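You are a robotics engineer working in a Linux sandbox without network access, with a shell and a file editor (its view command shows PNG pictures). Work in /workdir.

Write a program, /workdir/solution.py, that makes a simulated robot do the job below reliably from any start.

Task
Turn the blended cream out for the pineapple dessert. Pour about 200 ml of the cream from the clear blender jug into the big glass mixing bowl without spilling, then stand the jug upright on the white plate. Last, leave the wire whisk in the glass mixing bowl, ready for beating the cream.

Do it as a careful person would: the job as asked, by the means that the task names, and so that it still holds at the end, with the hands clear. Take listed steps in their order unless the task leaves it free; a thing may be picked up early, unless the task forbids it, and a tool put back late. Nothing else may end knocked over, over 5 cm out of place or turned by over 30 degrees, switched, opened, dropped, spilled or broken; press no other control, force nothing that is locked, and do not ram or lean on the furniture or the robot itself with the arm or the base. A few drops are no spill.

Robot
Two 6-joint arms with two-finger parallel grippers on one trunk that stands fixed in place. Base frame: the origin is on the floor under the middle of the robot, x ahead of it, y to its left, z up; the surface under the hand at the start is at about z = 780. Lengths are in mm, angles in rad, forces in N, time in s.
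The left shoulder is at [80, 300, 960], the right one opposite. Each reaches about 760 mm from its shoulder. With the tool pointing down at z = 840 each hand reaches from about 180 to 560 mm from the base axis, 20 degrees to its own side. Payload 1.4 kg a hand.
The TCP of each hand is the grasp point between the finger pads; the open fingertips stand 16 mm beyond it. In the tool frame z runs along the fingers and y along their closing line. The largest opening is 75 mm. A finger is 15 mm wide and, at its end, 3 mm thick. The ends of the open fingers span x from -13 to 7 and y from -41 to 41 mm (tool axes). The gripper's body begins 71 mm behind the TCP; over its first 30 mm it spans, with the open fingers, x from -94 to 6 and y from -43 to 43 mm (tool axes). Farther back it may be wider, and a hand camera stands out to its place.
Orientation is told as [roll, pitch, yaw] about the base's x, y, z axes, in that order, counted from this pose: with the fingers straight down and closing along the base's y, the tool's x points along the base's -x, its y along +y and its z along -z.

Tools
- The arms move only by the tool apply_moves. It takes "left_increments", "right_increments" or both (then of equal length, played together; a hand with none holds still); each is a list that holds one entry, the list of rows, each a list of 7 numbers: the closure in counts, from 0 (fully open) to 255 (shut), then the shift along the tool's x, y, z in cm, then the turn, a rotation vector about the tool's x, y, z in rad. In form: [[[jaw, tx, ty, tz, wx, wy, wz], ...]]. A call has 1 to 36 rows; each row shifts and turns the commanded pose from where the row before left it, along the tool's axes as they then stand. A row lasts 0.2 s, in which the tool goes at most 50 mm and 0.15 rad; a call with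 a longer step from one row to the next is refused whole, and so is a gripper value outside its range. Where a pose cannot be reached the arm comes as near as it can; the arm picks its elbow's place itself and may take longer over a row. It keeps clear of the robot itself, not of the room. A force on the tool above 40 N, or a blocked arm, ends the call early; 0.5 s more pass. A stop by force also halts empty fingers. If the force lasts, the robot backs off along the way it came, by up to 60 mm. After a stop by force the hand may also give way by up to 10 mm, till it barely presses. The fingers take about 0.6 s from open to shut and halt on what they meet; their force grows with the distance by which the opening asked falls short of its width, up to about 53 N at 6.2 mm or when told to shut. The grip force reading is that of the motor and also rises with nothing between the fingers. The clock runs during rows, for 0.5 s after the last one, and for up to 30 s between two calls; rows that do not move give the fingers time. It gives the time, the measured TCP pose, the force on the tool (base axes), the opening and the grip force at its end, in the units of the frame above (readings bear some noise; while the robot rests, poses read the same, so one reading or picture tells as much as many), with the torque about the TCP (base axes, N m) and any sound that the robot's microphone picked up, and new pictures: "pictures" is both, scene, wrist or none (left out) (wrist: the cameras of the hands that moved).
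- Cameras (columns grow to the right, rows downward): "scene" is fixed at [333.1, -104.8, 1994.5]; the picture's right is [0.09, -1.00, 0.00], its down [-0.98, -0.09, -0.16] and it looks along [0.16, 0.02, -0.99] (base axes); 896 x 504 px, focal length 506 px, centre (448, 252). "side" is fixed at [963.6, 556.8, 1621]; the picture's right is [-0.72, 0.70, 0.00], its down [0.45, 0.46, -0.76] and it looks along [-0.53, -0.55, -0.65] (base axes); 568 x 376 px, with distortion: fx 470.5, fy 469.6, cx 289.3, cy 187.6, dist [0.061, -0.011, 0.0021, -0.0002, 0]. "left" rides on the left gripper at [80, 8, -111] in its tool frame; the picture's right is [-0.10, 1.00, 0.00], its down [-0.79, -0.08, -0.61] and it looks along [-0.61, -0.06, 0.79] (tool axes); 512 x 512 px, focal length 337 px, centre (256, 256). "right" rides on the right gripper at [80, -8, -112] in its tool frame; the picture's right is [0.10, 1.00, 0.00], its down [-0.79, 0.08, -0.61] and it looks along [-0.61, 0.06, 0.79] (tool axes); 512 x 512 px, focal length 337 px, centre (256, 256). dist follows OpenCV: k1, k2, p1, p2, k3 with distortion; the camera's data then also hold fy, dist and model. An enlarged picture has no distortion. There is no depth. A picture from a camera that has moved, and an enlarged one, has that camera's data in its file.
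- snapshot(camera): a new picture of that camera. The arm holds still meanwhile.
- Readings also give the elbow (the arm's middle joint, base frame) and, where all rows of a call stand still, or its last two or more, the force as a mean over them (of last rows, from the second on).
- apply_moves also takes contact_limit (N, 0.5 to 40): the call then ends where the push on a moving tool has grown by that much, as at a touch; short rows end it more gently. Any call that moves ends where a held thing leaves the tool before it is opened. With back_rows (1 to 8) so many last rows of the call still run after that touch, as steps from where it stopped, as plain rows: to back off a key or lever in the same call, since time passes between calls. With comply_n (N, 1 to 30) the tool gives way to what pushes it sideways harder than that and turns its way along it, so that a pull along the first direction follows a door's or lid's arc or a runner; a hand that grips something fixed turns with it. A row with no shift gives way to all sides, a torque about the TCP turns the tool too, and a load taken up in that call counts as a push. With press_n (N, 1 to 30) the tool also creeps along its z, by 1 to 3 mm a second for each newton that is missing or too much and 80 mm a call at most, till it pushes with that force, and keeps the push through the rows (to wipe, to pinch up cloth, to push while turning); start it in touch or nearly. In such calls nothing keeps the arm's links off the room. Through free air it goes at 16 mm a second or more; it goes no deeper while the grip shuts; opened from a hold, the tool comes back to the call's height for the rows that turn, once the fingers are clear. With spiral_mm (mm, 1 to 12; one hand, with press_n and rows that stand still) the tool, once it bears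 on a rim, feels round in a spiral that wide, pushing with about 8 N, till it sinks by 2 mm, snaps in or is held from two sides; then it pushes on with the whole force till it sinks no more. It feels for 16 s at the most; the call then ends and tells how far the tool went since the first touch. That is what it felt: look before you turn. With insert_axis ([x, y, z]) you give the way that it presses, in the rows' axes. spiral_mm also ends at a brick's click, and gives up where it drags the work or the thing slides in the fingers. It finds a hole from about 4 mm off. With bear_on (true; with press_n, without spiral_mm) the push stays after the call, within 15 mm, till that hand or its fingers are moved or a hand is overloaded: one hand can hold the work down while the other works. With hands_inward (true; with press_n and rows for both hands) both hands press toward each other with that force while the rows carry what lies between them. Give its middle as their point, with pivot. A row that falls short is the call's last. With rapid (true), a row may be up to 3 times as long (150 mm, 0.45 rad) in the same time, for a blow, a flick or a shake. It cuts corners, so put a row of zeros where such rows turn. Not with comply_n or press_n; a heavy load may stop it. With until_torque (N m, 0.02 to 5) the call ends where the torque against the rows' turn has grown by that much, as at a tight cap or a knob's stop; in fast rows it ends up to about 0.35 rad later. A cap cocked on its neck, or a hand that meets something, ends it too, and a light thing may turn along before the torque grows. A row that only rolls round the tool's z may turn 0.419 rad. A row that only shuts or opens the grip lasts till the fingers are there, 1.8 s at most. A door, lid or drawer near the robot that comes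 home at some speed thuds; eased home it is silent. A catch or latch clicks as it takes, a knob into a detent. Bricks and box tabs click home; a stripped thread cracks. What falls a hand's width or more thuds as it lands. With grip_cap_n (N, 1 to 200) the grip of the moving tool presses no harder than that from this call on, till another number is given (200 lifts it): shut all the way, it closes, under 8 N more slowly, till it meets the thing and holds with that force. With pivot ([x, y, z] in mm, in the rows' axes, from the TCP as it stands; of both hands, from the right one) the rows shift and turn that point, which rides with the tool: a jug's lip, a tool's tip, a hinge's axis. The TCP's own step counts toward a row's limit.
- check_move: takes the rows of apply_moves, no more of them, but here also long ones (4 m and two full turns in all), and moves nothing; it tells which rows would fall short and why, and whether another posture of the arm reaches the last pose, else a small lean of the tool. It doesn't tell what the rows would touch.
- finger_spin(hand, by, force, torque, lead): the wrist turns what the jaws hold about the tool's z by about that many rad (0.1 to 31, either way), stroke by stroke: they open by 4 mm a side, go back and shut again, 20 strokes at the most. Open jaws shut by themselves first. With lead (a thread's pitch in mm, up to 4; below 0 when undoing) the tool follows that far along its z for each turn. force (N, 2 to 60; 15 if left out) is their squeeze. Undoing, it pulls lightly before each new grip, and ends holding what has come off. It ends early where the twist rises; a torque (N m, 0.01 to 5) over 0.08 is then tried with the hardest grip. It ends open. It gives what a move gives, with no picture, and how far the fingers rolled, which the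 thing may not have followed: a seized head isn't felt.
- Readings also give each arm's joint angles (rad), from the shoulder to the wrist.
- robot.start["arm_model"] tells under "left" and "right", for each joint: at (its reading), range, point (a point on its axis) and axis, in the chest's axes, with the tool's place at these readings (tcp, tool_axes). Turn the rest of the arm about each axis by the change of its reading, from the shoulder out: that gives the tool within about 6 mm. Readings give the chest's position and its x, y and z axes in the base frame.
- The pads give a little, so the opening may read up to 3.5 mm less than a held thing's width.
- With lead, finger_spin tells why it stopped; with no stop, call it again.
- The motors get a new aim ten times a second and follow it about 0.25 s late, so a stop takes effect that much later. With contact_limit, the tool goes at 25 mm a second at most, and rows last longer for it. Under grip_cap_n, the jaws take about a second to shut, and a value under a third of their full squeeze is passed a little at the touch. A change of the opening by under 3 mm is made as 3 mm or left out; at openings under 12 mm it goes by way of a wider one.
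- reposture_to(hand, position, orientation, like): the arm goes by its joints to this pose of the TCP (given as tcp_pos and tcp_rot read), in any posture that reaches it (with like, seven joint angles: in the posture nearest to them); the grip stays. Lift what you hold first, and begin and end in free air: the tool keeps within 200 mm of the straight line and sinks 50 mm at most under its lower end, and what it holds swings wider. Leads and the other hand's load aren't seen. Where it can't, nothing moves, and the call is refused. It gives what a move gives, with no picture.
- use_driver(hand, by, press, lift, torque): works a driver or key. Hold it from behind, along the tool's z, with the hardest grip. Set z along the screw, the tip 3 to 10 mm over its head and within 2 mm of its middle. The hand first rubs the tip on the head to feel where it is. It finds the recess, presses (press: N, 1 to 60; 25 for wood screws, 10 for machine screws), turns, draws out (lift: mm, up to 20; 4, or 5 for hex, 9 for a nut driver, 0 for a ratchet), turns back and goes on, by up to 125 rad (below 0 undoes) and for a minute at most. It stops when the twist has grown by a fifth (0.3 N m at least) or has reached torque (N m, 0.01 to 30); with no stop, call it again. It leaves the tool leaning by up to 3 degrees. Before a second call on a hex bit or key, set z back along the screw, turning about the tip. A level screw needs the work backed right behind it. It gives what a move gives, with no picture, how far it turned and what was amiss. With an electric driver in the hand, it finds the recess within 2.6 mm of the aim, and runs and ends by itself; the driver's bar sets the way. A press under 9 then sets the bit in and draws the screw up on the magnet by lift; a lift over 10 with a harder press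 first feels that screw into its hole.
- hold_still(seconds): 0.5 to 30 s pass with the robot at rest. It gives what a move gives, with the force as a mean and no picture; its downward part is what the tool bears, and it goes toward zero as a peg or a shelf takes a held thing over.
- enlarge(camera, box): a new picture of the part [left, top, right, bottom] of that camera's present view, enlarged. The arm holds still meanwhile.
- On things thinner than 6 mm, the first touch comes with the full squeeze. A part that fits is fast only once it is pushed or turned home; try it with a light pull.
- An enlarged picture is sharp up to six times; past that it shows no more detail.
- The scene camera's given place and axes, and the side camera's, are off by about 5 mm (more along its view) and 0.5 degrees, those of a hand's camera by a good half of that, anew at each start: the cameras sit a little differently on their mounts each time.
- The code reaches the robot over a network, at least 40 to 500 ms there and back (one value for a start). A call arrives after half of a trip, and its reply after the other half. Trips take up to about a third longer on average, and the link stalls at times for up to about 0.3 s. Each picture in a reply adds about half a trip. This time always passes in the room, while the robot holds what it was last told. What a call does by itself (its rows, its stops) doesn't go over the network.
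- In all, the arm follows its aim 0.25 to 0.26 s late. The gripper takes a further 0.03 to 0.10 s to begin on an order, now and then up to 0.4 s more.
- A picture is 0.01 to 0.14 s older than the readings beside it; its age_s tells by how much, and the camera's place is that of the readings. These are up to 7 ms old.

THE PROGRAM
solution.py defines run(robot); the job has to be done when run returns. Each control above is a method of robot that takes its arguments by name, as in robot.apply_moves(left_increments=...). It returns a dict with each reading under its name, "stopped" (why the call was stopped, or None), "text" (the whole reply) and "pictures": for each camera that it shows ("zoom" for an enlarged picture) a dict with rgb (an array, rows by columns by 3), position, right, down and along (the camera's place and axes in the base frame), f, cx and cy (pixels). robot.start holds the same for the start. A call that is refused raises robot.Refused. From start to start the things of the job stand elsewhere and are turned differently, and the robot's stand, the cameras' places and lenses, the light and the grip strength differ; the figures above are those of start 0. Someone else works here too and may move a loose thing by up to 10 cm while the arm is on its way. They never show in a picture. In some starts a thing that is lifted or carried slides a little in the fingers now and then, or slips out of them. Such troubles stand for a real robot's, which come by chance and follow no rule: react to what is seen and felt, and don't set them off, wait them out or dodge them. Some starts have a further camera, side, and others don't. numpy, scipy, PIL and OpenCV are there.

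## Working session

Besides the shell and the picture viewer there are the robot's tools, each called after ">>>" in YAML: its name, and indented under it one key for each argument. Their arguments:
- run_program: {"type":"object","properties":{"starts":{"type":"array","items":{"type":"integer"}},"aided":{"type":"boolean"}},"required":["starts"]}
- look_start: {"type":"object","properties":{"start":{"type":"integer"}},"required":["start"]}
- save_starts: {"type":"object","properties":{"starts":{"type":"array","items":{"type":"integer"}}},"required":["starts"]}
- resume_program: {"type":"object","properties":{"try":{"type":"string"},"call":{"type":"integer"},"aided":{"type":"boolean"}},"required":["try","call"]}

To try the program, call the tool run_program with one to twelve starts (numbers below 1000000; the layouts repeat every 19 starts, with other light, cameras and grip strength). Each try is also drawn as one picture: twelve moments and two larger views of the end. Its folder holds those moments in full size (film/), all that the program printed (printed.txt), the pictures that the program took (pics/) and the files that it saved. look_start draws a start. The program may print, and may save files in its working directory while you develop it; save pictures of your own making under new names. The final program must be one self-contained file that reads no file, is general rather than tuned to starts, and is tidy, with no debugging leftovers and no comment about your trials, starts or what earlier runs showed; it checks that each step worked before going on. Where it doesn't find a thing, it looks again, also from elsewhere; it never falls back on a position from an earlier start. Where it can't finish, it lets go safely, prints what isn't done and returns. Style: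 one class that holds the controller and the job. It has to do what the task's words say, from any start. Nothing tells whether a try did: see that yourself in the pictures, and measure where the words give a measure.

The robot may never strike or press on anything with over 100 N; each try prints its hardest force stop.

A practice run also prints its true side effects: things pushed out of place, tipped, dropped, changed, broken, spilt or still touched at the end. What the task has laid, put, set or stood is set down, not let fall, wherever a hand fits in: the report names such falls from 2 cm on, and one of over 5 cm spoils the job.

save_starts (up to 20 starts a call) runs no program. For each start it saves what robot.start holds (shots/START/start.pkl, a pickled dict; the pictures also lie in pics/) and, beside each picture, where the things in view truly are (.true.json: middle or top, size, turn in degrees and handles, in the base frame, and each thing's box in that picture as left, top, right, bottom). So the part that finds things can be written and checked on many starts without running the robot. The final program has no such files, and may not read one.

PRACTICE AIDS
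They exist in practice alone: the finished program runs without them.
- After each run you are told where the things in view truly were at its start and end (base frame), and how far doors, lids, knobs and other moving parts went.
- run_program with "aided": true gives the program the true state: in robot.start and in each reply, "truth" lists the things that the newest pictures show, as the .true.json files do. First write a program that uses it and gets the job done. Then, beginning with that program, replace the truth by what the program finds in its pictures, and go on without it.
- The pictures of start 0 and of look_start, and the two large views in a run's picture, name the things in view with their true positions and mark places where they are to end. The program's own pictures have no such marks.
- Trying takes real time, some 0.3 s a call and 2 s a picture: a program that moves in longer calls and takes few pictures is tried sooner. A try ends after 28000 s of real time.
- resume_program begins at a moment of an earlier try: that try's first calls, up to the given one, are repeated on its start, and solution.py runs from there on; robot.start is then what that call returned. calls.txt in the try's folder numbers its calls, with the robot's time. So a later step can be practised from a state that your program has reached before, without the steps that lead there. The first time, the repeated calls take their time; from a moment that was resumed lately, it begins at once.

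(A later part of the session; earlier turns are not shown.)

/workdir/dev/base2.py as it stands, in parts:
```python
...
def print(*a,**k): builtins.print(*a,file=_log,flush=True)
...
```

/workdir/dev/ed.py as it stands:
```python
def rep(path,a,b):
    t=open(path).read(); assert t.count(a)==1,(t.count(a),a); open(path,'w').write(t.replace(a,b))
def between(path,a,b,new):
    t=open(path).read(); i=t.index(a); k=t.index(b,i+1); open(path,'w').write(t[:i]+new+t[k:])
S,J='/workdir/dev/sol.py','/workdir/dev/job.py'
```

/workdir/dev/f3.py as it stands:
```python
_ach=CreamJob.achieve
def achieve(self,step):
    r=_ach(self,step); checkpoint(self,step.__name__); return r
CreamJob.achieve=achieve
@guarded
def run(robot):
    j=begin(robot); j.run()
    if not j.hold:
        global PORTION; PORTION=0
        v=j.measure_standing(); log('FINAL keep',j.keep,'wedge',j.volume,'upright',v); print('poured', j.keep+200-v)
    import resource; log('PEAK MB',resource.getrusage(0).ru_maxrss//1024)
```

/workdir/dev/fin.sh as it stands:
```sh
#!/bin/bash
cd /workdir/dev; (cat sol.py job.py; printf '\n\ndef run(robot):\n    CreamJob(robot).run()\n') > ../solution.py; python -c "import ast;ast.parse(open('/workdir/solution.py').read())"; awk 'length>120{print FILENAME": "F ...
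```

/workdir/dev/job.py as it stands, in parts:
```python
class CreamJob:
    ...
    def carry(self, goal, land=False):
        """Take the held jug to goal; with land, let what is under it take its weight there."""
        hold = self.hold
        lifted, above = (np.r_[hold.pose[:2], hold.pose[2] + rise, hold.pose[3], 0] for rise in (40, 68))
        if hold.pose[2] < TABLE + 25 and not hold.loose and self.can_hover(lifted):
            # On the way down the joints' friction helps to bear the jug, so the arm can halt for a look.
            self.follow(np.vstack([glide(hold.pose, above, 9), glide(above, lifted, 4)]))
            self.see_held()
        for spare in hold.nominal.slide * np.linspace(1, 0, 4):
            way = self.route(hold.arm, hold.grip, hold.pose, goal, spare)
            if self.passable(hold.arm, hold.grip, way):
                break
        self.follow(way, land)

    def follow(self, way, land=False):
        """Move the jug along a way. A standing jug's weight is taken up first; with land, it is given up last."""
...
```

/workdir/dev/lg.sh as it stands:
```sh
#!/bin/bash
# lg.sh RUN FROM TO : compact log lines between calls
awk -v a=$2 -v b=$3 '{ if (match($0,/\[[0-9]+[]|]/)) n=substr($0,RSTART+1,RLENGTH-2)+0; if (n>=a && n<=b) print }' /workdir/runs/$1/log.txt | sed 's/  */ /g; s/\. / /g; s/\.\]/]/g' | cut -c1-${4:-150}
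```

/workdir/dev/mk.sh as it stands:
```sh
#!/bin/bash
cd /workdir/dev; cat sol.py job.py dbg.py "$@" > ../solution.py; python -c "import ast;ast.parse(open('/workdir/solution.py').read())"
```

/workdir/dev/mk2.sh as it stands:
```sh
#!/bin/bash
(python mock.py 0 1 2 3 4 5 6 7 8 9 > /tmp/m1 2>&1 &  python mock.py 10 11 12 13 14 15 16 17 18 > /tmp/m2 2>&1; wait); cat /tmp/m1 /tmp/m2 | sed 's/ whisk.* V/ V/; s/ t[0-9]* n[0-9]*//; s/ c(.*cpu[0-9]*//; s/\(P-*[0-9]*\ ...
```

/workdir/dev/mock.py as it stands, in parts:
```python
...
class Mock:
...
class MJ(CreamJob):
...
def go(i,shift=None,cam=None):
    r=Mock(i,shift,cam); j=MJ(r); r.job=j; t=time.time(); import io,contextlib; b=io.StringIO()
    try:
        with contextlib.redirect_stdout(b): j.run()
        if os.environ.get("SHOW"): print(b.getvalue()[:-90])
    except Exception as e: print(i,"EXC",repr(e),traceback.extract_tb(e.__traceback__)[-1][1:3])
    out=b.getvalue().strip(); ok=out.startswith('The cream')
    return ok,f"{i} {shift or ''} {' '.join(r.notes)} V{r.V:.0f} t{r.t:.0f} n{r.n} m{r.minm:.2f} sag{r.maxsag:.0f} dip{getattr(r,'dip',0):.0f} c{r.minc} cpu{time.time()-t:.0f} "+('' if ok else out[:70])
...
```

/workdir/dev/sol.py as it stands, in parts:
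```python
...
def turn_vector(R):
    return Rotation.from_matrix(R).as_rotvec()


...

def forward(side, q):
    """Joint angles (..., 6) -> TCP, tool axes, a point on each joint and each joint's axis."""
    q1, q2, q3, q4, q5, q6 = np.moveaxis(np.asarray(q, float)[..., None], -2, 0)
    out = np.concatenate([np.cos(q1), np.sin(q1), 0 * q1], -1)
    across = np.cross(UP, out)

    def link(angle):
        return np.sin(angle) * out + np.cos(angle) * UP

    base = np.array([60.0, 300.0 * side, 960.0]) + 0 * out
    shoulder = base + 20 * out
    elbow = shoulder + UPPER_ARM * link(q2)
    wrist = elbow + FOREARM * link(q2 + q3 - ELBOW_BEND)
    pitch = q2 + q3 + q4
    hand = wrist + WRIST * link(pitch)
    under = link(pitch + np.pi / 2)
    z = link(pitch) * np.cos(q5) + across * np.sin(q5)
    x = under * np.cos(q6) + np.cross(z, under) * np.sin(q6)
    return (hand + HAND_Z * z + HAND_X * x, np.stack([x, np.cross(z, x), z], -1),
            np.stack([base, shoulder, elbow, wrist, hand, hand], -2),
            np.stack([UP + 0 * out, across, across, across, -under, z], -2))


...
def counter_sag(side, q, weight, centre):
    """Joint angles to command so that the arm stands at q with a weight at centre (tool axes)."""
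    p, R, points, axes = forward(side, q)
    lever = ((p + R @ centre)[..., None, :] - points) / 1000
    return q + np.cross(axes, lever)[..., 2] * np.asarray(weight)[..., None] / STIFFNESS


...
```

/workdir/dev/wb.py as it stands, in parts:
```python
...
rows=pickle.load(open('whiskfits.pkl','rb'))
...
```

View /workdir/runs/077_start4011/film.png

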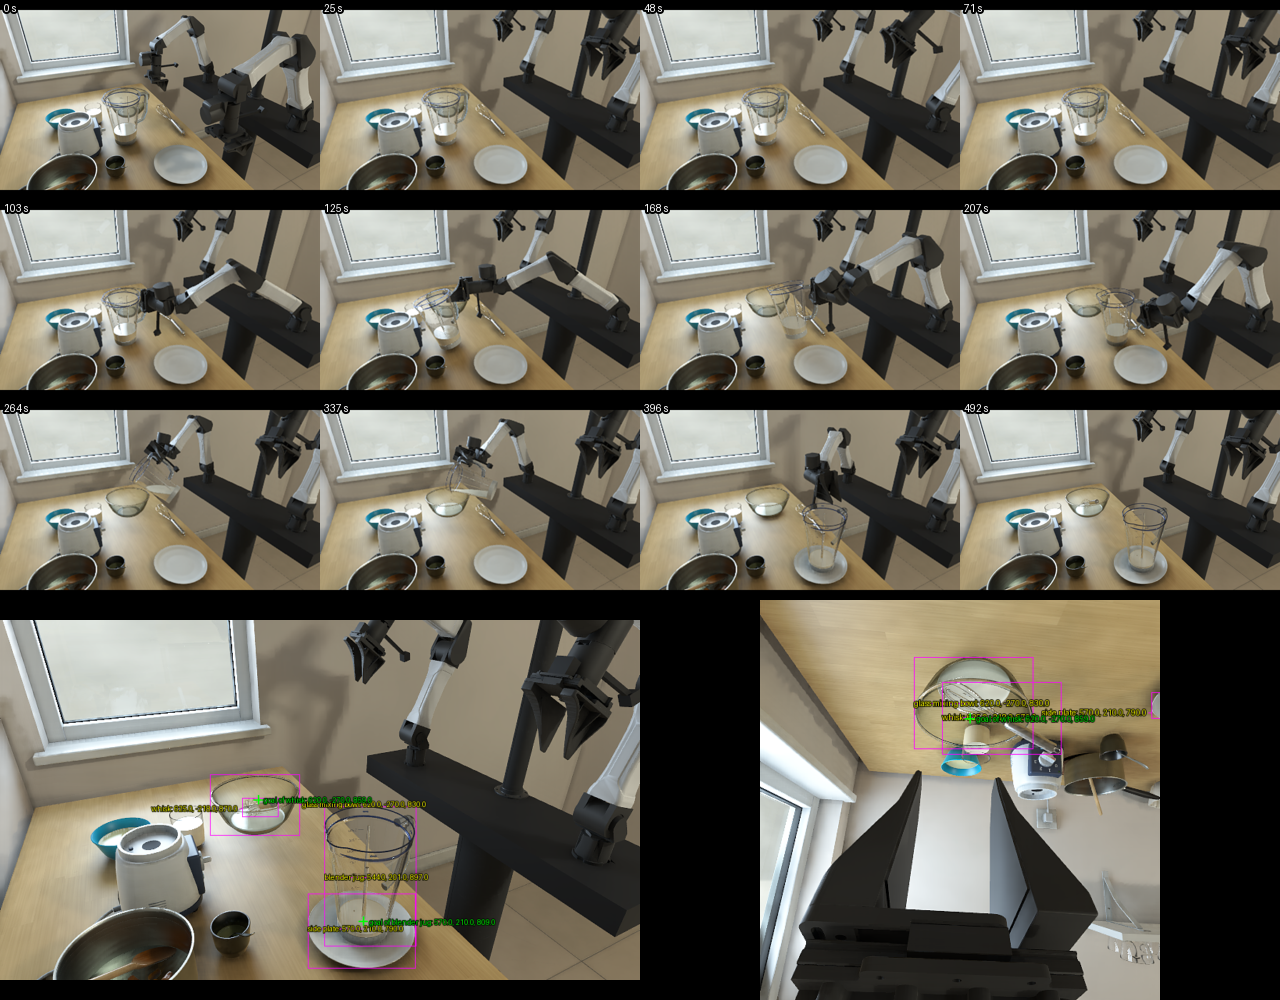

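```bash
cd /workdir/dev; ./lg.sh 077_start4011 54 70 140 | head -40; echo; ./lg.sh 077_start4015 50 57 140 | head -14
```

```text
 [54] left at [589 -68 940] err [ 1 -1 2] [-0.2 -1 0 ] lag 6 gap 30.1 F [-5.9, 3.2, 1.8]
 [55] left at [585 -71 942] err [-1 -4 4] [-0.5 -1.6 -0.1] lag 9 gap 29.8 F [-14.3, 5.2, 0.6]
 [56] left at [590 -70 942] err [ 3 -3 4] [-0.4 -2.4 0.2] lag 9 gap 14.6 F [-8.4, 2.8, 0.4]
 [57] fit jug scene (709 -44 780 y11.3 t0.2 s-0.4) 0.477 d [ 0 -3 -0] [-0.4 0.2 2 ]
 [57|113s] set_down [650 25 810 y90.0 t0.0]
 [57|113s] carry [650 25 780 y90.0 t0.0]
 !! call 59 stopped: stopped in row 36 (left hand): the arm was blocked; the commanded pose is now the measured one
 [59] left at [648 -87 977] err [-0 -0 0] [0 0 0] lag 87 gap 15.5 F [-0.3, -0.9, 0.1]
 !! RAISED the arm with the jug was stopped
[59|125s] pour_cream
 [59|125s] fetch_jug pouring_goal
 [59|125s] set_down [650 25 810 y90.0 t0.0]
 [59|125s] carry [650 25 780 y90.0 t0.0]
 [60] left at [ 632 -106 963] err [-15 -21 21] [-3.9 -3.4 -2.5] lag 34 gap 15.2 F [1.3, -6.7, 6.7]
 [61] fit jug scene (651 33 769 y92.2 t2.8 s1.3) 0.085 d [ 8 -1 -11] [1.3 2.8 2.2]
 [62] fit jug side (633 6 786 y91.5 t-0.9 s1.6) 0.054 d [-19 17 6] [ 1.6 -0.9 1.5]
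 [62|132s] see_swung
 [65] fit jug scene (670 2 791 y51.6 t-0.3 s15.0) 0.440 d [-1 1 -1] [-0.4 0.2 0.7]
 see_swung -> (670 2 791 y51.6 t-0.3 s15.0) 0.440
 !! RAISED the jug has slid or swung round in the fingers
[65|132s] pour_cream
 [65|132s] fetch_jug pouring_goal
 [65|132s] right_jug
 [65|132s] tie_hanging
 [65|132s] see_swung
 [68] fit jug scene (671 -0 789 y51.0 t-0.2 s14.0) 0.434 d [-0 -0 -0] [-0.6 0.1 -0.4]
 see_swung -> (671 -0 789 y51.0 t-0.2 s14.0) 0.434
 tie_hanging -> [34.33, -28.53, 7.03]
 [68|132s] carry [600 0 897 y-20.0 t0.0]
 [69] left at [ 518 64 1016] err [ 18 -3 -37] [5.3 4.7 2.8] lag 101 gap 14.9 F [4.3, 0.7, -5.9]
 [69|168s] tie_hanging
 [69|168s] see_swung

 [50] right at [565 62 943] err [ 3 -4 5] [-0.7 -1.4 -0.7] lag 8 gap 15.1 F [-4.0, -2.1, 1.1]
 [51] right at [564 65 943] err [ 3 -2 4] [ 0.5 -0.9 -0.1] lag 7 gap 30.2 F [-3.1, -2.1, 1.1]
 [52] right at [565 70 944] err [5 2 5] [-0 -2.4 -0.3] lag 7 gap 30.0 F [1.3, 1.9, 0.0]
 [53] right at [568 66 943] err [ 8 -2 5] [-0.5 -2.7 -1.1] lag 9 gap 15.4 F [0.2, 0.3, 0.0]
 [54] fit jug scene (599 -50 781 y-69.5 t0.9 s-2.0) 0.440 d [-2 0 1] [-1.9 0.9 -2.1]
 fetch_jug -> [444 -138 899 y-70.0 t57.3]
 [54|102s] carry [444 -138 899 y-70.0 t57.3]
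 [55] right at [ 473 -181 1104] err [ 0 -0 11] [-1.5 -2.7 -0.2] lag 55 gap 16.1 F [-0.2, 1.0, -4.9]
 [56] fit jug scene (412 -137 914 y-61.8 t60.2 s-3.1) 0.120 d [-19 -30 -2] [-8.6 2.6 1.6]
 [57] fit jug side (427 -135 903 y-70.6 t57.0 s-1.9) 0.050 d [ -7 -15 -5] [-0.6 -0.2 -1.9]
 [57|110s] see_swung
```

```bash
cd /workdir/dev; cat > w6.py <<'E'
exec(open('mock.py').read().split("if __name__")[0])
_p=MJ.play
def play(s,arm,path,load=None,jaw=None):
    s.robot.cur=[]; r=_p(s,arm,path,load,jaw)
    if sys._getframe(1).f_code.co_name=='move_jug':
        path=np.array(path); ld=np.broadcast_to(load,len(path))
        sag=np.linalg.norm(forward(arm.side,counter_sag(arm.side,path,ld,arm.centre))[0]-forward(arm.side,path)[0],axis=1)
        ends=np.minimum(np.cumsum(s.robot.cur),len(path))-1
        if sag[ends].max()>68: s.robot.notes.append('{%s %d:%s}'%(sys._getframe(2).f_code.co_name,len(path),','.join('%d@%d'%(sag[e],e+1) for e in ends)))
    return r
MJ.play=play
_a=Mock.apply_moves
def am(s,pictures=None,**kw):
    s.cur.append(len(list(kw.values())[0][0])); return _a(s,pictures,**kw)
Mock.apply_moves=am
import re
for i in map(int,sys.argv[1:]): print(i,re.findall(r'\{.*?\}',go(i)[1]),flush=True)
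E
(python w6.py 0 1 2 3 4 5 6 7 8 9 > /tmp/m1 2>&1 &  python w6.py 10 11 12 13 14 15 16 17 18 > /tmp/m2 2>&1; wait); cat /tmp/m1 /tmp/m2; grep -h -A1 "!! call.*blocked" ../runs/0[4-7]*/log.txt | grep -v "^--" | sed 's/  */ /g; s/; the commanded.*//' | cut -c1-110 | paste - - | cut -c1-190
```

```text
0 ['{follow 35:68@35}']
1 []
2 ['{follow 44:82@10,0@44}']
3 []
4 []
5 []
6 []
7 ['{follow 16:68@16}']
8 []
9 ['{follow 16:70@16}']
10 []
11 ['{follow 29:69@29}']
12 []
13 []
14 []
15 ['{follow 35:69@35}']
16 ['{follow 22:69@22}', '{follow 16:68@16}']
17 []
18 []
 !! call 3 stopped: stopped in row 10 (left hand): the arm was blocked	[3] left at [630. 5. 950.] err [ 0. 0. -0.] [ 0. 0. -0.] lag 85 gap 15.5 F [-0.3, -0.6, -1.6]
 !! call 147 stopped: stopped in row 10 (left hand): the arm was blocked	 [147] left at [ 570. -194. 913.] err [0. 0. 0.] [ 0. -0. -0.] lag 66 gap 15.2 F [1.9, -0.1, -2.7]
 !! call 51 stopped: stopped in row 5 (left hand): the arm was blocked	 [51] left at [637. -66. 952.] err [ 0. 0. -0.] [0. 0. 0.] lag 65 gap 15.0 F [-1.4, -0.1, -2.6]
 !! call 59 stopped: stopped in row 9 (right hand): the arm was blocked	 ~~ call 59 right hand out of reach, approached as far as the arm can: row 8 (row 8: the arm is stretched; sho
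 !! call 100 stopped: stopped in row 8 (right hand): the arm was blocked	 ~~ call 100 right hand out of reach, approached as far as the arm can: row 7 (row 7: the arm is stretched; sh
 !! call 184 stopped: stopped in row 10 (left hand): the arm was blocked	 [184] left at [678. 129. 924.] err [ 0. -0. 0.] [-0. -0. 0.] lag 63 gap 14.8 F [1.4, 0.6, -3.7]
 !! call 172 stopped: stopped in row 10 (left hand): the arm was blocked	 [172] left at [685. -5. 930.] err [ 0. 0. -0.] [ 0. -0. 0.] lag 63 gap 15.9 F [-0.1, -0.4, -2.2]
 !! call 265 stopped: stopped in row 4 (right hand): the arm was blocked (forearm on something outside)	 [265] right at [ 471. 189. 1010.] err [ 2. 1. -1.] [ 0. 0. -0.] lag 2 gap 19.8 F [0.9
 !! call 59 stopped: stopped in row 36 (left hand): the arm was blocked	 [59] left at [648. -87. 977.] err [-0. -0. 0.] [0. 0. 0.] lag 87 gap 15.5 F [-0.3, -0.9, 0.1]
```

```bash
cd /workdir/dev; sed -n '57,60p' ../runs/077_start4011/calls.txt; grep -n "choose\|take_jug\|fetch_jug" ../runs/077_start4011/log.txt | head -4 | cut -c1-100; for r in ../runs/0[4-7]*; do [ -f $r/log.txt ] && n=$(echo $r | sed 's/.*start//') && [ $((n % 19)) = 2 ] && python sm.py $(basename $r) 99 | tr '\n' ' ' | cut -c1-150 && echo; done; SHOW= python mock.py 2
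```

```text
57 112.9 s enlarge
58 116.5 s apply_moves
59 124.8 s apply_moves
60 131.5 s apply_moves
64:  [36|68s] fetch_jug pouring_goal
69:    [40|68s] take_jug left HANDLE_GRIPS1
95:  [59|125s] fetch_jug pouring_goal
106:  [65|132s] fetch_jug pouring_goal
064_start3004    T40:leftH1 g15.9 g15.0 g14.5 C L61    T75:rightH1 C P P C L147 <!! call 174 stopped: stopped in row 11 (right hand): the held thing l

069_start2    T35:leftPLAIN1 g15.0 C [48 s0.33 d11,-1,32 r-2,-7,0] <!! call 51 stopped: stopped in row 5 (left hand): the arm was blocked;> <!! RAISED

071_start2    T35:leftPLAIN1 g15.0 C L49    T65:rightH1 g15.9 g15.0 C P P C L134 L163 

077_start4011    T40:leftH1 g15.8 g14.9 C <!! call 59 stopped: stopped in row 36 (left hand): the arm was blocked> g15.5 <!! RAISED the arm with the j

2  takel- down!(650,25,90) s36 taker- s54 P60 P60 down(570,210,85) s54 hov180/72 whiskr7y118 V73 t301 n93 m0.07 sag67 dip0 c(41, 'travel') cpu5 
```

```bash
cd /workdir/dev; cat > w7.py <<'E'
exec(open('mock.py').read().split("if __name__")[0])
_p=MJ.play; done=[]
def play(s,arm,path,load=None,jaw=None):
    if sys._getframe(1).f_code.co_name=='move_jug' and not done:
        done.append(1); c=counter_sag(arm.side,np.array(path),load,arm.centre); p,R=forward(arm.side,c)[:2]
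        print(len(path),'step',np.linalg.norm(np.diff(p,axis=0),axis=1).round(),'\nturn',np.linalg.norm(turn_vector(np.swapaxes(R[:-1],1,2)@R[1:]),axis=1).round(2),'\nsag',np.linalg.norm(p-forward(arm.side,path)[0],axis=1).round(),'\nz',forward(arm.side,path)[0][:,2].round())
    return _p(s,arm,path,load,jaw)
MJ.play=play
go(2)
E
python w7.py
```

```text
(no output)
```

```bash
cd /workdir/dev; sed -i 's/^go(2)/r=Mock(2); j=MJ(r); r.job=j; j.run()/' w7.py; python w7.py
```

```text
44 step [25. 21. 17. 12. 16. 17. 15. 11.  4.  2.  5.  4.  5.  6.  6.  6.  6.  6.  5.  5.  5.  6.  6.  7.  6.  6.  5.  4.  3.  1.  5. 12. 16. 18. 16. 12.  5. 10. 24. 28. 24. 10.  0.] 
turn [0.11 0.09 0.06 0.   0.   0.   0.   0.   0.   0.01 0.03 0.05 0.06 0.07 0.08 0.09 0.1  0.1  0.1  0.1  0.1  0.1  0.1  0.09 0.08 0.07 0.06 0.04 0.03 0.01 0.   0.   0.   0.   0.   0.   0.   0.02 0.05
 0.07 0.05 0.02 0.  ] 
sag [ 25.  50.  72.  84.  84.  84.  84.  83.  82.  82.  83.  85.  88.  91.  95. 100. 104. 108. 112. 114. 115. 115. 114. 112. 109. 106. 103. 100.  98.  96.  96.  96.  96.  95.  95.  95.  95.  95.  85.
  62.  33.  10.   0.   0.] 
z [ 920.  920.  920.  925.  936.  952.  969.  985.  996. 1000. 1000. 1001. 1001. 1001. 1001. 1001. 1001. 1001. 1001. 1001. 1001. 1001. 1001. 1001. 1001. 1001. 1001. 1001. 1001. 1001. 1001.  997.  985.
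  969.  952.  936.  925.  920.  920.  920.  920.  920.  920.  920.]
The cream is poured (about 202 ml), the jug stands on the plate and the whisk lies in the bowl.
```

```bash
cd /workdir/dev; cat > /tmp/e.py <<'E'
exec(open('/workdir/dev/ed.py').read())
rep(S,'''def forward(side, q):''','''def hasten(rows, n):
    """The same motion in no more than n rows."""
    times = np.linspace(0, len(rows) - 1, min(n, len(rows)))
    return np.stack([np.interp(times, np.arange(len(rows)), column) for column in rows.T], 1)


def forward(side, q):''')
rep(J,'''        """Take the held jug to goal; with land, let what is under it take its weight there."""''','''        """Take the held jug to goal; with land, stand it there in one go, without a halt in the air."""''')
rep(J,'''                break
        self.follow(way, land)''','''                break
        self.follow(hasten(way, 27) if land else way, land)''')
E
python /tmp/e.py; python w7.py; python w6.py 2 14; ./mk2.sh | grep -v "V7"; ./mk.sh f3.py; python -c "print([n for n in range(4020,4120) if n%19==2])"
```

```text
36 step [25. 21. 17. 17. 22. 21. 13.  4.  6.  5.  7.  8.  8.  8.  7.  7.  7.  8.  9.  8.  7.  6.  3.  3. 11. 20. 22. 18.  8. 10. 24. 28. 24. 10.  0.] 
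turn [0.11 0.09 0.06 0.   0.   0.   0.   0.01 0.03 0.06 0.09 0.1  0.12 0.13 0.13 0.14 0.13 0.13 0.12 0.1  0.08 0.06 0.04 0.01 0.   0.   0.   0.   0.   0.02 0.05 0.07 0.05 0.02 0.  ] 
sag [ 25.  50.  72.  84.  84.  84.  83.  82.  83.  85.  88.  93.  99. 105. 110. 114. 115. 115. 113. 109. 105. 101.  98.  96.  96.  96.  95.  95.  95.  95.  85.  62.  33.  10.   0.   0.] 
z [ 920.  920.  920.  925.  941.  963.  984.  997. 1000. 1001. 1001. 1001. 1001. 1001. 1001. 1001. 1001. 1001. 1001. 1001. 1001. 1001. 1001. 1001.  999.  988.  968.  946.  928.  920.  920.  920.  920.
  920.  920.  920.]
The cream is poured (about 202 ml), the jug stands on the plate and the whisk lies in the bowl.
2 []
14 []
[4030, 4049, 4068, 4087, 4106]
```

>>> run_program:
  starts: [4030,4049,4068,4020,4021,4022,4023,4024,4025,4026,4027,4039]

```text
start 4030: the program ran to its end; ended at 763 s after 301 calls; force stops 0; side effects: jug tipped; whisk on the floor; spilled 262 ml or g; jug was dropped, not set down; something was spilt; picture: runs/078_start4030/film.png
truly, at the start (base frame, mm): blender jug middle [688.0, -39.0, 891.0], turned 9.0 degrees; glass mixing bowl middle [620.0, -270.0, 830.0], turned -90.0 degrees; side plate middle [570.0, 210.0, 790.0], turned -90.0 degrees; whisk middle [460.0, -80.0, 807.0], turned -90.0 degrees; filler cap middle [765.0, 450.0, 801.0], turned -70.0 degrees; blender lid middle [765.0, 450.0, 792.0], turned -70.0 degrees; drinking glass middle [808.0, -240.0, 826.0], turned -90.0 degrees; teaspoon middle [792.0, 174.0, 834.0], turned -75.0 degrees; small black cup middle [798.0, 145.0, 808.0], turned -90.0 degrees
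truly, at the end (base frame, mm): blender jug middle [-725.0, -556.0, 51.0], turned 107.0 degrees; glass mixing bowl middle [620.0, -270.0, 830.0], turned -90.0 degrees; side plate middle [570.0, 210.0, 790.0], turned -90.0 degrees; whisk middle [335.0, -376.0, 14.0], turned -19.0 degrees
truly, parts that move: blender speed dial turns from 0 (shut) to 135 (open) degrees: 0 at the start, 0 to 0 on the way, 0 at the end; jug safety pin slides from 0 (shut) to 5 (open) mm: -0 at the start, -0 to -0 on the way, -0 at the end
Stopped because the jug is nowhere to be seen. Not done: pouring the cream, standing the jug on the plate, leaving the whisk in the bowl, checking that the jug still stands on the plate.
EXC

start 4049: the program ran to its end; ended at 687 s after 305 calls; force stops 0; side effects: none; picture: runs/078_start4049/film.png
truly, at the start (base frame, mm): blender jug middle [688.0, -39.0, 891.0], turned 9.0 degrees; glass mixing bowl middle [620.0, -270.0, 830.0], turned -90.0 degrees; side plate middle [570.0, 210.0, 790.0], turned -90.0 degrees; whisk middle [460.0, -80.0, 807.0], turned -90.0 degrees; filler cap middle [765.0, 450.0, 801.0], turned -70.0 degrees; blender lid middle [765.0, 450.0, 792.0], turned -70.0 degrees; drinking glass middle [808.0, -240.0, 826.0], turned -90.0 degrees; teaspoon middle [792.0, 174.0, 834.0], turned -75.0 degrees; small black cup middle [798.0, 145.0, 808.0], turned -90.0 degrees
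truly, at the end (base frame, mm): blender jug middle [576.0, 188.0, 897.0], turned 116.0 degrees; glass mixing bowl middle [620.0, -270.0, 830.0], turned -90.0 degrees; side plate middle [570.0, 210.0, 790.0], turned -90.0 degrees; whisk middle [640.0, -319.0, 869.0], turned 103.0 degrees
truly, parts that move: blender speed dial turns from 0 (shut) to 135 (open) degrees: 0 at the start, 0 to 0 on the way, 0 at the end; pulse button slides from 0 (shut) to 3 (open) mm: -0 at the start, -0 to -0 on the way, -0 at the end; jug safety pin slides from 0 (shut) to 5 (open) mm: -0 at the start, -0 to -0 on the way, -0 at the end
The cream is poured (about 213 ml), the jug stands on the plate and the whisk lies in the bowl.
poured 205.0

start 4068: the program ran to its end; ended at 533 s after 239 calls; force stops 0; side effects: none; picture: runs/078_start4068/film.png
truly, at the start (base frame, mm): blender jug middle [688.0, -39.0, 891.0], turned 9.0 degrees; glass mixing bowl middle [620.0, -270.0, 830.0], turned -90.0 degrees; side plate middle [570.0, 210.0, 790.0], turned -90.0 degrees; whisk middle [460.0, -80.0, 807.0], turned -90.0 degrees; filler cap middle [765.0, 450.0, 801.0], turned -70.0 degrees; blender lid middle [765.0, 450.0, 792.0], turned -70.0 degrees; drinking glass middle [808.0, -240.0, 826.0], turned -90.0 degrees; teaspoon middle [792.0, 174.0, 834.0], turned -75.0 degrees; small black cup middle [798.0, 145.0, 808.0], turned -90.0 degrees
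truly, at the end (base frame, mm): blender jug middle [566.0, 185.0, 897.0], turned 84.0 degrees; glass mixing bowl middle [620.0, -270.0, 830.0], turned -90.0 degrees; side plate middle [570.0, 210.0, 790.0], turned -90.0 degrees; whisk middle [644.0, -319.0, 869.0], turned 103.0 degrees
truly, parts that move: blender speed dial turns from 0 (shut) to 135 (open) degrees: 0 at the start, 0 to 0 on the way, 0 at the end; pulse button slides from 0 (shut) to 3 (open) mm: -0 at the start, -0 to -0 on the way, -0 at the end; jug safety pin slides from 0 (shut) to 5 (open) mm: -0 at the start, -0 to -0 on the way, -0 at the end
The cream is poured (about 206 ml), the jug stands on the plate and the whisk lies in the bowl.
poured 199.0

start 4020: the program ran to its end; ended at 531 s after 241 calls; force stops 0; side effects: none; picture: runs/078_start4020/film.png
truly, at the start (base frame, mm): blender jug middle [680.0, 70.0, 891.0], turned 175.0 degrees; glass mixing bowl middle [620.0, -170.0, 830.0], turned -90.0 degrees; side plate middle [494.0, 347.0, 790.0], turned -74.0 degrees; whisk middle [460.0, 20.0, 807.0], turned -90.0 degrees; teaspoon middle [792.0, 274.0, 834.0], turned -75.0 degrees; small black cup middle [798.0, 245.0, 808.0], turned -90.0 degrees; drinking glass middle [808.0, -140.0, 826.0], turned -90.0 degrees
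truly, at the end (base frame, mm): blender jug middle [501.0, 362.0, 897.0], turned -101.0 degrees; glass mixing bowl middle [620.0, -170.0, 830.0], turned -90.0 degrees; side plate middle [494.0, 347.0, 790.0], turned -74.0 degrees; whisk middle [637.0, -220.0, 866.0], turned 106.0 degrees
truly, parts that move: blender speed dial turns from 0 (shut) to 135 (open) degrees: 0 at the start, 0 to 0 on the way, 0 at the end; pulse button slides from 0 (shut) to 3 (open) mm: -0 at the start, -0 to -0 on the way, -0 at the end; jug safety pin slides from 0 (shut) to 5 (open) mm: -0 at the start, -0 to -0 on the way, -0 at the end
The cream is poured (about 210 ml), the jug stands on the plate and the whisk lies in the bowl.
poured 212.0

start 4021: the program ran to its end; ended at 550 s after 228 calls; force stops 0; side effects: none; picture: runs/078_start4021/film.png
truly, at the start (base frame, mm): blender jug middle [644.0, 4.0, 891.0], turned -48.0 degrees; glass mixing bowl middle [632.0, -338.0, 830.0], turned -93.0 degrees; side plate middle [588.0, 282.0, 790.0], turned -88.0 degrees; whisk middle [460.0, -30.0, 807.0], turned -90.0 degrees; teaspoon middle [792.0, 224.0, 834.0], turned -75.0 degrees; small black cup middle [798.0, 195.0, 808.0], turned -90.0 degrees; blender lid middle [765.0, 500.0, 792.0], turned -70.0 degrees; drinking glass middle [808.0, -190.0, 826.0], turned -90.0 degrees
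truly, at the end (base frame, mm): blender jug middle [595.0, 291.0, 897.0], turned -125.0 degrees; glass mixing bowl middle [632.0, -338.0, 830.0], turned -93.0 degrees; side plate middle [588.0, 282.0, 790.0], turned -88.0 degrees; whisk middle [644.0, -390.0, 865.0], turned 93.0 degrees
truly, parts that move: blender speed dial turns from 0 (shut) to 135 (open) degrees: 0 at the start, 0 to 0 on the way, 0 at the end; pulse button slides from 0 (shut) to 3 (open) mm: -0 at the start, -0 to -0 on the way, -0 at the end
The cream is poured (about 203 ml), the jug stands on the plate and the whisk lies in the bowl.
poured 204.0

start 4022: the program ran to its end; ended at 432 s after 209 calls; force stops 0; side effects: none; picture: runs/078_start4022/film.png
truly, at the start (base frame, mm): blender jug middle [654.0, 23.0, 891.0], turned 95.0 degrees; glass mixing bowl middle [585.0, -241.0, 830.0], turned -87.0 degrees; side plate middle [442.0, 204.0, 790.0], turned 179.0 degrees; whisk middle [401.0, -120.0, 807.0], turned -92.0 degrees; teaspoon middle [742.0, 224.0, 834.0], turned -75.0 degrees; small black cup middle [748.0, 195.0, 808.0], turned -90.0 degrees; drinking glass middle [758.0, -190.0, 826.0], turned -90.0 degrees
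truly, at the end (base frame, mm): blender jug middle [463.0, 203.0, 897.0], turned 172.0 degrees; glass mixing bowl middle [585.0, -241.0, 830.0], turned -87.0 degrees; side plate middle [442.0, 204.0, 790.0], turned 179.0 degrees; whisk middle [584.0, -294.0, 867.0], turned 85.0 degrees
truly, parts that move: blender speed dial turns from 0 (shut) to 135 (open) degrees: 0 at the start, 0 to 0 on the way, 0 at the end; pulse button slides from 0 (shut) to 3 (open) mm: -0 at the start, -0 to -0 on the way, -0 at the end; jug safety pin slides from 0 (shut) to 5 (open) mm: -0 at the start, -0 to -0 on the way, -0 at the end
The cream is poured (about 208 ml), the jug stands on the plate and the whisk lies in the bowl.
poured 216.0

start 4023: the program ran to its end; ended at 527 s after 232 calls; force stops 0; side effects: none; picture: runs/078_start4023/film.png
truly, at the start (base frame, mm): blender jug middle [751.0, 30.0, 891.0], turned 95.0 degrees; glass mixing bowl middle [670.0, -220.0, 830.0], turned -90.0 degrees; side plate middle [556.0, 293.0, 790.0], turned -174.0 degrees; whisk middle [488.0, -55.0, 807.0], turned 99.0 degrees
truly, at the end (base frame, mm): blender jug middle [570.0, 274.0, 897.0], turned 114.0 degrees; glass mixing bowl middle [670.0, -220.0, 830.0], turned -90.0 degrees; side plate middle [556.0, 293.0, 790.0], turned -174.0 degrees; whisk middle [646.0, -266.0, 867.0], turned 67.0 degrees
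truly, parts that move: blender speed dial turns from 0 (shut) to 135 (open) degrees: 0 at the start, 0 to 0 on the way, 0 at the end; pulse button slides from 0 (shut) to 3 (open) mm: -0 at the start, -0 to -0 on the way, -0 at the end; jug safety pin slides from 0 (shut) to 5 (open) mm: -0 at the start, -0 to -0 on the way, -0 at the end
The cream is poured (about 204 ml), the jug stands on the plate and the whisk lies in the bowl.
poured 204.0

start 4024: the program ran to its end; ended at 805 s after 359 calls; force stops 0; side effects: none; picture: runs/078_start4024/film.png
truly, at the start (base frame, mm): blender jug middle [562.0, -2.0, 891.0], turned 112.0 degrees; glass mixing bowl middle [565.0, -343.0, 830.0], turned -8.0 degrees; side plate middle [461.0, 344.0, 790.0], turned -82.0 degrees; whisk middle [410.0, -30.0, 807.0], turned -90.0 degrees; teaspoon middle [742.0, 224.0, 834.0], turned -75.0 degrees; small black cup middle [748.0, 195.0, 808.0], turned -90.0 degrees; drinking glass middle [758.0, -190.0, 826.0], turned -90.0 degrees; filler cap middle [715.0, 500.0, 801.0], turned -70.0 degrees; blender lid middle [715.0, 500.0, 792.0], turned -70.0 degrees
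truly, at the end (base frame, mm): blender jug middle [469.0, 321.0, 897.0], turned 105.0 degrees; glass mixing bowl middle [564.0, -341.0, 830.0], turned -9.0 degrees; side plate middle [461.0, 344.0, 790.0], turned -82.0 degrees; whisk middle [592.0, -387.0, 866.0], turned 121.0 degrees
truly, parts that move: blender speed dial turns from 0 (shut) to 135 (open) degrees: 0 at the start, 0 to 0 on the way, 0 at the end; pulse button slides from 0 (shut) to 3 (open) mm: -0 at the start, -0 to -0 on the way, -0 at the end; jug safety pin slides from 0 (shut) to 5 (open) mm: -0 at the start, -0 to -0 on the way, -0 at the end
The cream is poured (about 218 ml), the jug stands on the plate and the whisk lies in the bowl.
poured 228.0

start 4025: the program ran to its end; ended at 520 s after 256 calls; force stops 0; side effects: none; picture: runs/078_start4025/film.png
truly, at the start (base frame, mm): blender jug middle [650.0, 50.0, 891.0], turned -90.0 degrees; glass mixing bowl middle [613.0, -195.0, 830.0], turned -6.0 degrees; side plate middle [571.0, 275.0, 790.0], turned -180.0 degrees; whisk middle [438.0, -22.0, 807.0], turned -89.0 degrees; teaspoon middle [792.0, 224.0, 834.0], turned -75.0 degrees; small black cup middle [798.0, 195.0, 808.0], turned -90.0 degrees; drinking glass middle [808.0, -190.0, 826.0], turned -90.0 degrees; filler cap middle [765.0, 500.0, 801.0], turned -70.0 degrees; blender lid middle [765.0, 500.0, 792.0], turned -70.0 degrees
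truly, at the end (base frame, mm): blender jug middle [586.0, 290.0, 897.0], turned -131.0 degrees; glass mixing bowl middle [613.0, -195.0, 830.0], turned -6.0 degrees; side plate middle [571.0, 275.0, 790.0], turned -180.0 degrees; whisk middle [624.0, -146.0, 870.0], turned -96.0 degrees
truly, parts that move: blender speed dial turns from 0 (shut) to 135 (open) degrees: 0 at the start, 0 to 0 on the way, 0 at the end; pulse button slides from 0 (shut) to 3 (open) mm: -0 at the start, -0 to -0 on the way, -0 at the end
The cream is poured (about 208 ml), the jug stands on the plate and the whisk lies in the bowl.
poured 210.0

start 4026: the program ran to its end; ended at 517 s after 240 calls; force stops 0; side effects: none; picture: runs/078_start4026/film.png
truly, at the start (base frame, mm): blender jug middle [659.0, 84.0, 891.0], turned -88.0 degrees; glass mixing bowl middle [592.0, -338.0, 830.0], turned -141.0 degrees; side plate middle [482.0, 307.0, 790.0], turned -3.0 degrees; whisk middle [429.0, 12.0, 807.0], turned 93.0 degrees; teaspoon middle [792.0, 224.0, 834.0], turned -75.0 degrees; small black cup middle [798.0, 195.0, 808.0], turned -90.0 degrees; filler cap middle [765.0, 500.0, 801.0], turned -70.0 degrees; blender lid middle [765.0, 500.0, 792.0], turned -70.0 degrees; drinking glass middle [808.0, -190.0, 826.0], turned -90.0 degrees
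truly, at the end (base frame, mm): blender jug middle [495.0, 324.0, 897.0], turned -117.0 degrees; glass mixing bowl middle [592.0, -338.0, 830.0], turned -141.0 degrees; side plate middle [482.0, 307.0, 790.0], turned -3.0 degrees; whisk middle [594.0, -287.0, 869.0], turned -86.0 degrees
truly, parts that move: blender speed dial turns from 0 (shut) to 135 (open) degrees: 0 at the start, 0 to 0 on the way, 0 at the end; pulse button slides from 0 (shut) to 3 (open) mm: -0 at the start, -0 to -0 on the way, -0 at the end
The cream is poured (about 210 ml), the jug stands on the plate and the whisk lies in the bowl.
poured 211.0

start 4027: the program ran to its end; ended at 554 s after 236 calls; force stops 0; side effects: none; picture: runs/078_start4027/film.png
truly, at the start (base frame, mm): blender jug middle [619.0, 36.0, 891.0], turned -22.0 degrees; glass mixing bowl middle [583.0, -223.0, 830.0], turned 2.0 degrees; side plate middle [485.0, 338.0, 790.0], turned 10.0 degrees; whisk middle [410.0, -30.0, 807.0], turned -90.0 degrees; teaspoon middle [742.0, 224.0, 834.0], turned -75.0 degrees; small black cup middle [748.0, 195.0, 808.0], turned -90.0 degrees; drinking glass middle [758.0, -190.0, 826.0], turned -90.0 degrees; blender lid middle [715.0, 500.0, 792.0], turned -70.0 degrees
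truly, at the end (base frame, mm): blender jug middle [486.0, 352.0, 897.0], turned -104.0 degrees; glass mixing bowl middle [583.0, -223.0, 830.0], turned 2.0 degrees; side plate middle [485.0, 338.0, 790.0], turned 10.0 degrees; whisk middle [601.0, -175.0, 870.0], turned -111.0 degrees
truly, parts that move: blender speed dial turns from 0 (shut) to 135 (open) degrees: 0 at the start, 0 to 0 on the way, 0 at the end; pulse button slides from 0 (shut) to 3 (open) mm: -0 at the start, -0 to -0 on the way, -0 at the end; jug safety pin slides from 0 (shut) to 5 (open) mm: -0 at the start, -0 to -0 on the way, -0 at the end
The cream is poured (about 207 ml), the jug stands on the plate and the whisk lies in the bowl.
poured 209.0

start 4039: the program ran to its end; ended at 406 s after 218 calls; force stops 0; side effects: none; picture: runs/078_start4039/film.png
truly, at the start (base frame, mm): blender jug middle [680.0, 70.0, 891.0], turned 175.0 degrees; glass mixing bowl middle [620.0, -170.0, 830.0], turned -90.0 degrees; side plate middle [494.0, 347.0, 790.0], turned -74.0 degrees; whisk middle [460.0, 20.0, 807.0], turned -90.0 degrees; teaspoon middle [792.0, 274.0, 834.0], turned -75.0 degrees; small black cup middle [798.0, 245.0, 808.0], turned -90.0 degrees; drinking glass middle [808.0, -140.0, 826.0], turned -90.0 degrees; filler cap middle [765.0, 550.0, 801.0], turned -70.0 degrees
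truly, at the end (base frame, mm): blender jug middle [503.0, 363.0, 897.0], turned -103.0 degrees; glass mixing bowl middle [620.0, -170.0, 830.0], turned -90.0 degrees; side plate middle [494.0, 347.0, 790.0], turned -74.0 degrees; whisk middle [626.0, -123.0, 872.0], turned -97.0 degrees
truly, parts that move: blender speed dial turns from 0 (shut) to 135 (open) degrees: 0 at the start, 0 to 0 on the way, 0 at the end; pulse button slides from 0 (shut) to 3 (open) mm: -0 at the start, -0 to -0 on the way, -0 at the end; jug safety pin slides from 0 (shut) to 5 (open) mm: -0 at the start, -0 to -0 on the way, -0 at the end
The cream is poured (about 204 ml), the jug stands on the plate and the whisk lies in the bowl.
poured 209.0
```

```bash
cd /workdir/dev; ./fin.sh; python sm.py 078 9 | sed 's/the jug has //g; s/!! RAISED //g; s/ in the fingers//g' | cut -c1-420
```

```text
078_start4020 
  T40:leftRIM31 C g6.2 L59 
  T73:leftH0 g14.6 C [90 s0.24 d-19,3,23 r1,5,-1] SW P g13.8 P C L150 <!! call 179 stopped: stopped in row 10 (right hand): the held thing le> L179 <the whisk has slipped out of the fingers> L216
078_start4021 
  T40:rightH0 g15.9 g14.7 g15.2 C [59 s0.39 d-26,0,15 r0,2,1] P g14.4 P C [110 s0.24 d-17,6,7 r-0,-2,3] L116 
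  T132:leftH0 g15.0 <~~ call 143 left hand out of reach, approached as far as the arm can: > C L161 <the whisk has been moved> L203
078_start4022 
  T40:rightH1 g16.8 g16.3 <~~ call 63 right hand out of reach, approached as far as the arm can: > g14.6 C g13.9 P P g13.4 C [115 s0.39 d-35,17,25 r-1,4,-1] L120 <!! call 147 stopped: stopped in row 11 (right hand): the held thing le> L147 <the whisk has slipped out of the fingers> L184
078_start4023 
  T40:rightPLAIN1 g15.8 g14.9 C L56 
  T70:rightH1 g15.8 g14.9 C P P C L133 
  T149:leftH1 g16.2 g15.4 g16.1 C L178 L207
078_start4024 
  T40:rightH1 g16.7 g16.1 g15.6 C g16.7 [66 s0.08 d-23,22,5 r3,2,1] [67 s0.07 d12,28,-2 r3,-4,-3] SW <slid or swung round> C <!! call 71 stopped: stopped in row 32 (right hand): the arm was blocke> <the arm with the jug was stopped> SW C SW SW L82 
  T96:leftH1 g15.0 C [114 s0.40 d6,-24,-3 r-1,2,-11] L120 
  T134:rightH1 g16.7 <~~ call 148 right hand out of reach, approached as far as the arm can:> g16.1 g15.4 C g14.8 P P P P C g14.2 L251 
  T267:leftH1 g15.0 C g16.5 [283 s0.39 d-4,-16,-37 r1,1,-1] L291 <the whisk has been moved> L334
078_start4025 
  T40:leftH0 g15.1 C L58 
  T72:rightH0 C P P P C L161 
  T177:leftH0 C L202 L231
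078_start4026 
  T40:leftH0 g15.0 C L56 
  T70:rightH0 g15.8 C P P C L146 
  T162:leftH0 g15.1 C L184 L215
078_start4027 
  T40:rightH0 g15.3 C P P P C L137 
  T153:leftH0 C L180 L211
078_start4030 
  T40:leftH1 g16.2 g15.6 g15.0 C [60 s0.26 d12,-32,1 r4,-3,-6] L60 
  T74:rightH1 C [91 s0.12 d-7,10,-22 r1,-3,1] [92 s0.06 d10,17,0 r3,0,-4] SW <slid or swung round> C SW SW SW L107 
  T121:leftH1 g15.5 C <!! call 139 stopped: stopped in row 12 (left hand): the held thing lef> <~~ call 139 heard: thud, thud> g0.0 L139 <~~ call 140 heard: thud, thud, thud> <slipped out of the fingers> <the jug is nowhere to be seen> <the jug is nowhere to be seen> <the jug is nowhere to be seen> <the jug is nowhere to be seen> <the jug is nowhere to be seen> <the jug is nowhere to be seen> <the jug is nowhere to b
078_start4039 
  T40:leftRIM31 C g7.4 L57 
  T71:leftH0 g15.7 g14.9 C [91 s0.34 d-16,2,26 r1,6,-1] P P C [146 s0.41 d-15,-8,29 r-2,-7,2] L154 SW L193
078_start4049 
  T40:leftPLAIN1 g15.6 C g15.0 L54 
  T68:rightH1 C P P [114 s0.41 d3,-1,0 r-0,1,-11] [116 s0.41 d3,-2,3 r-0,1,-11] <slid or swung round> C g13.3 SW SW L126 
  T142:rightH1 g15.4 C [159 s0.36 d-4,5,4 r15,-4,-2] P C <slid or swung round> SW C SW SW L203 
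  T217:leftH1 C <!! call 235 stopped: stopped in row 16 (left hand): the arm was blocke> <the arm with the jug was stopped> C <!! call 237 stopped: stopped in row 13 (left hand): the arm was blocke> <the arm with the jug was stopped> C <!! call 239 stopped: stopped in row 13 (left hand): the arm was blocke> <the arm with the jug was stopped> C L251 L280
078_start4068 
  T40:leftPLAIN1 <!! call 49 stopped: stopped in row 4 (left hand): the arm was blocked > <~~ call 55 left hand out of reach, approached as far as the arm can: r> <the jug was not where the hand went for it> 
  T72:leftH1 g15.8 g14.9 C L91 
  T105:rightH1 g15.8 g14.9 C P P C L183 L214
```

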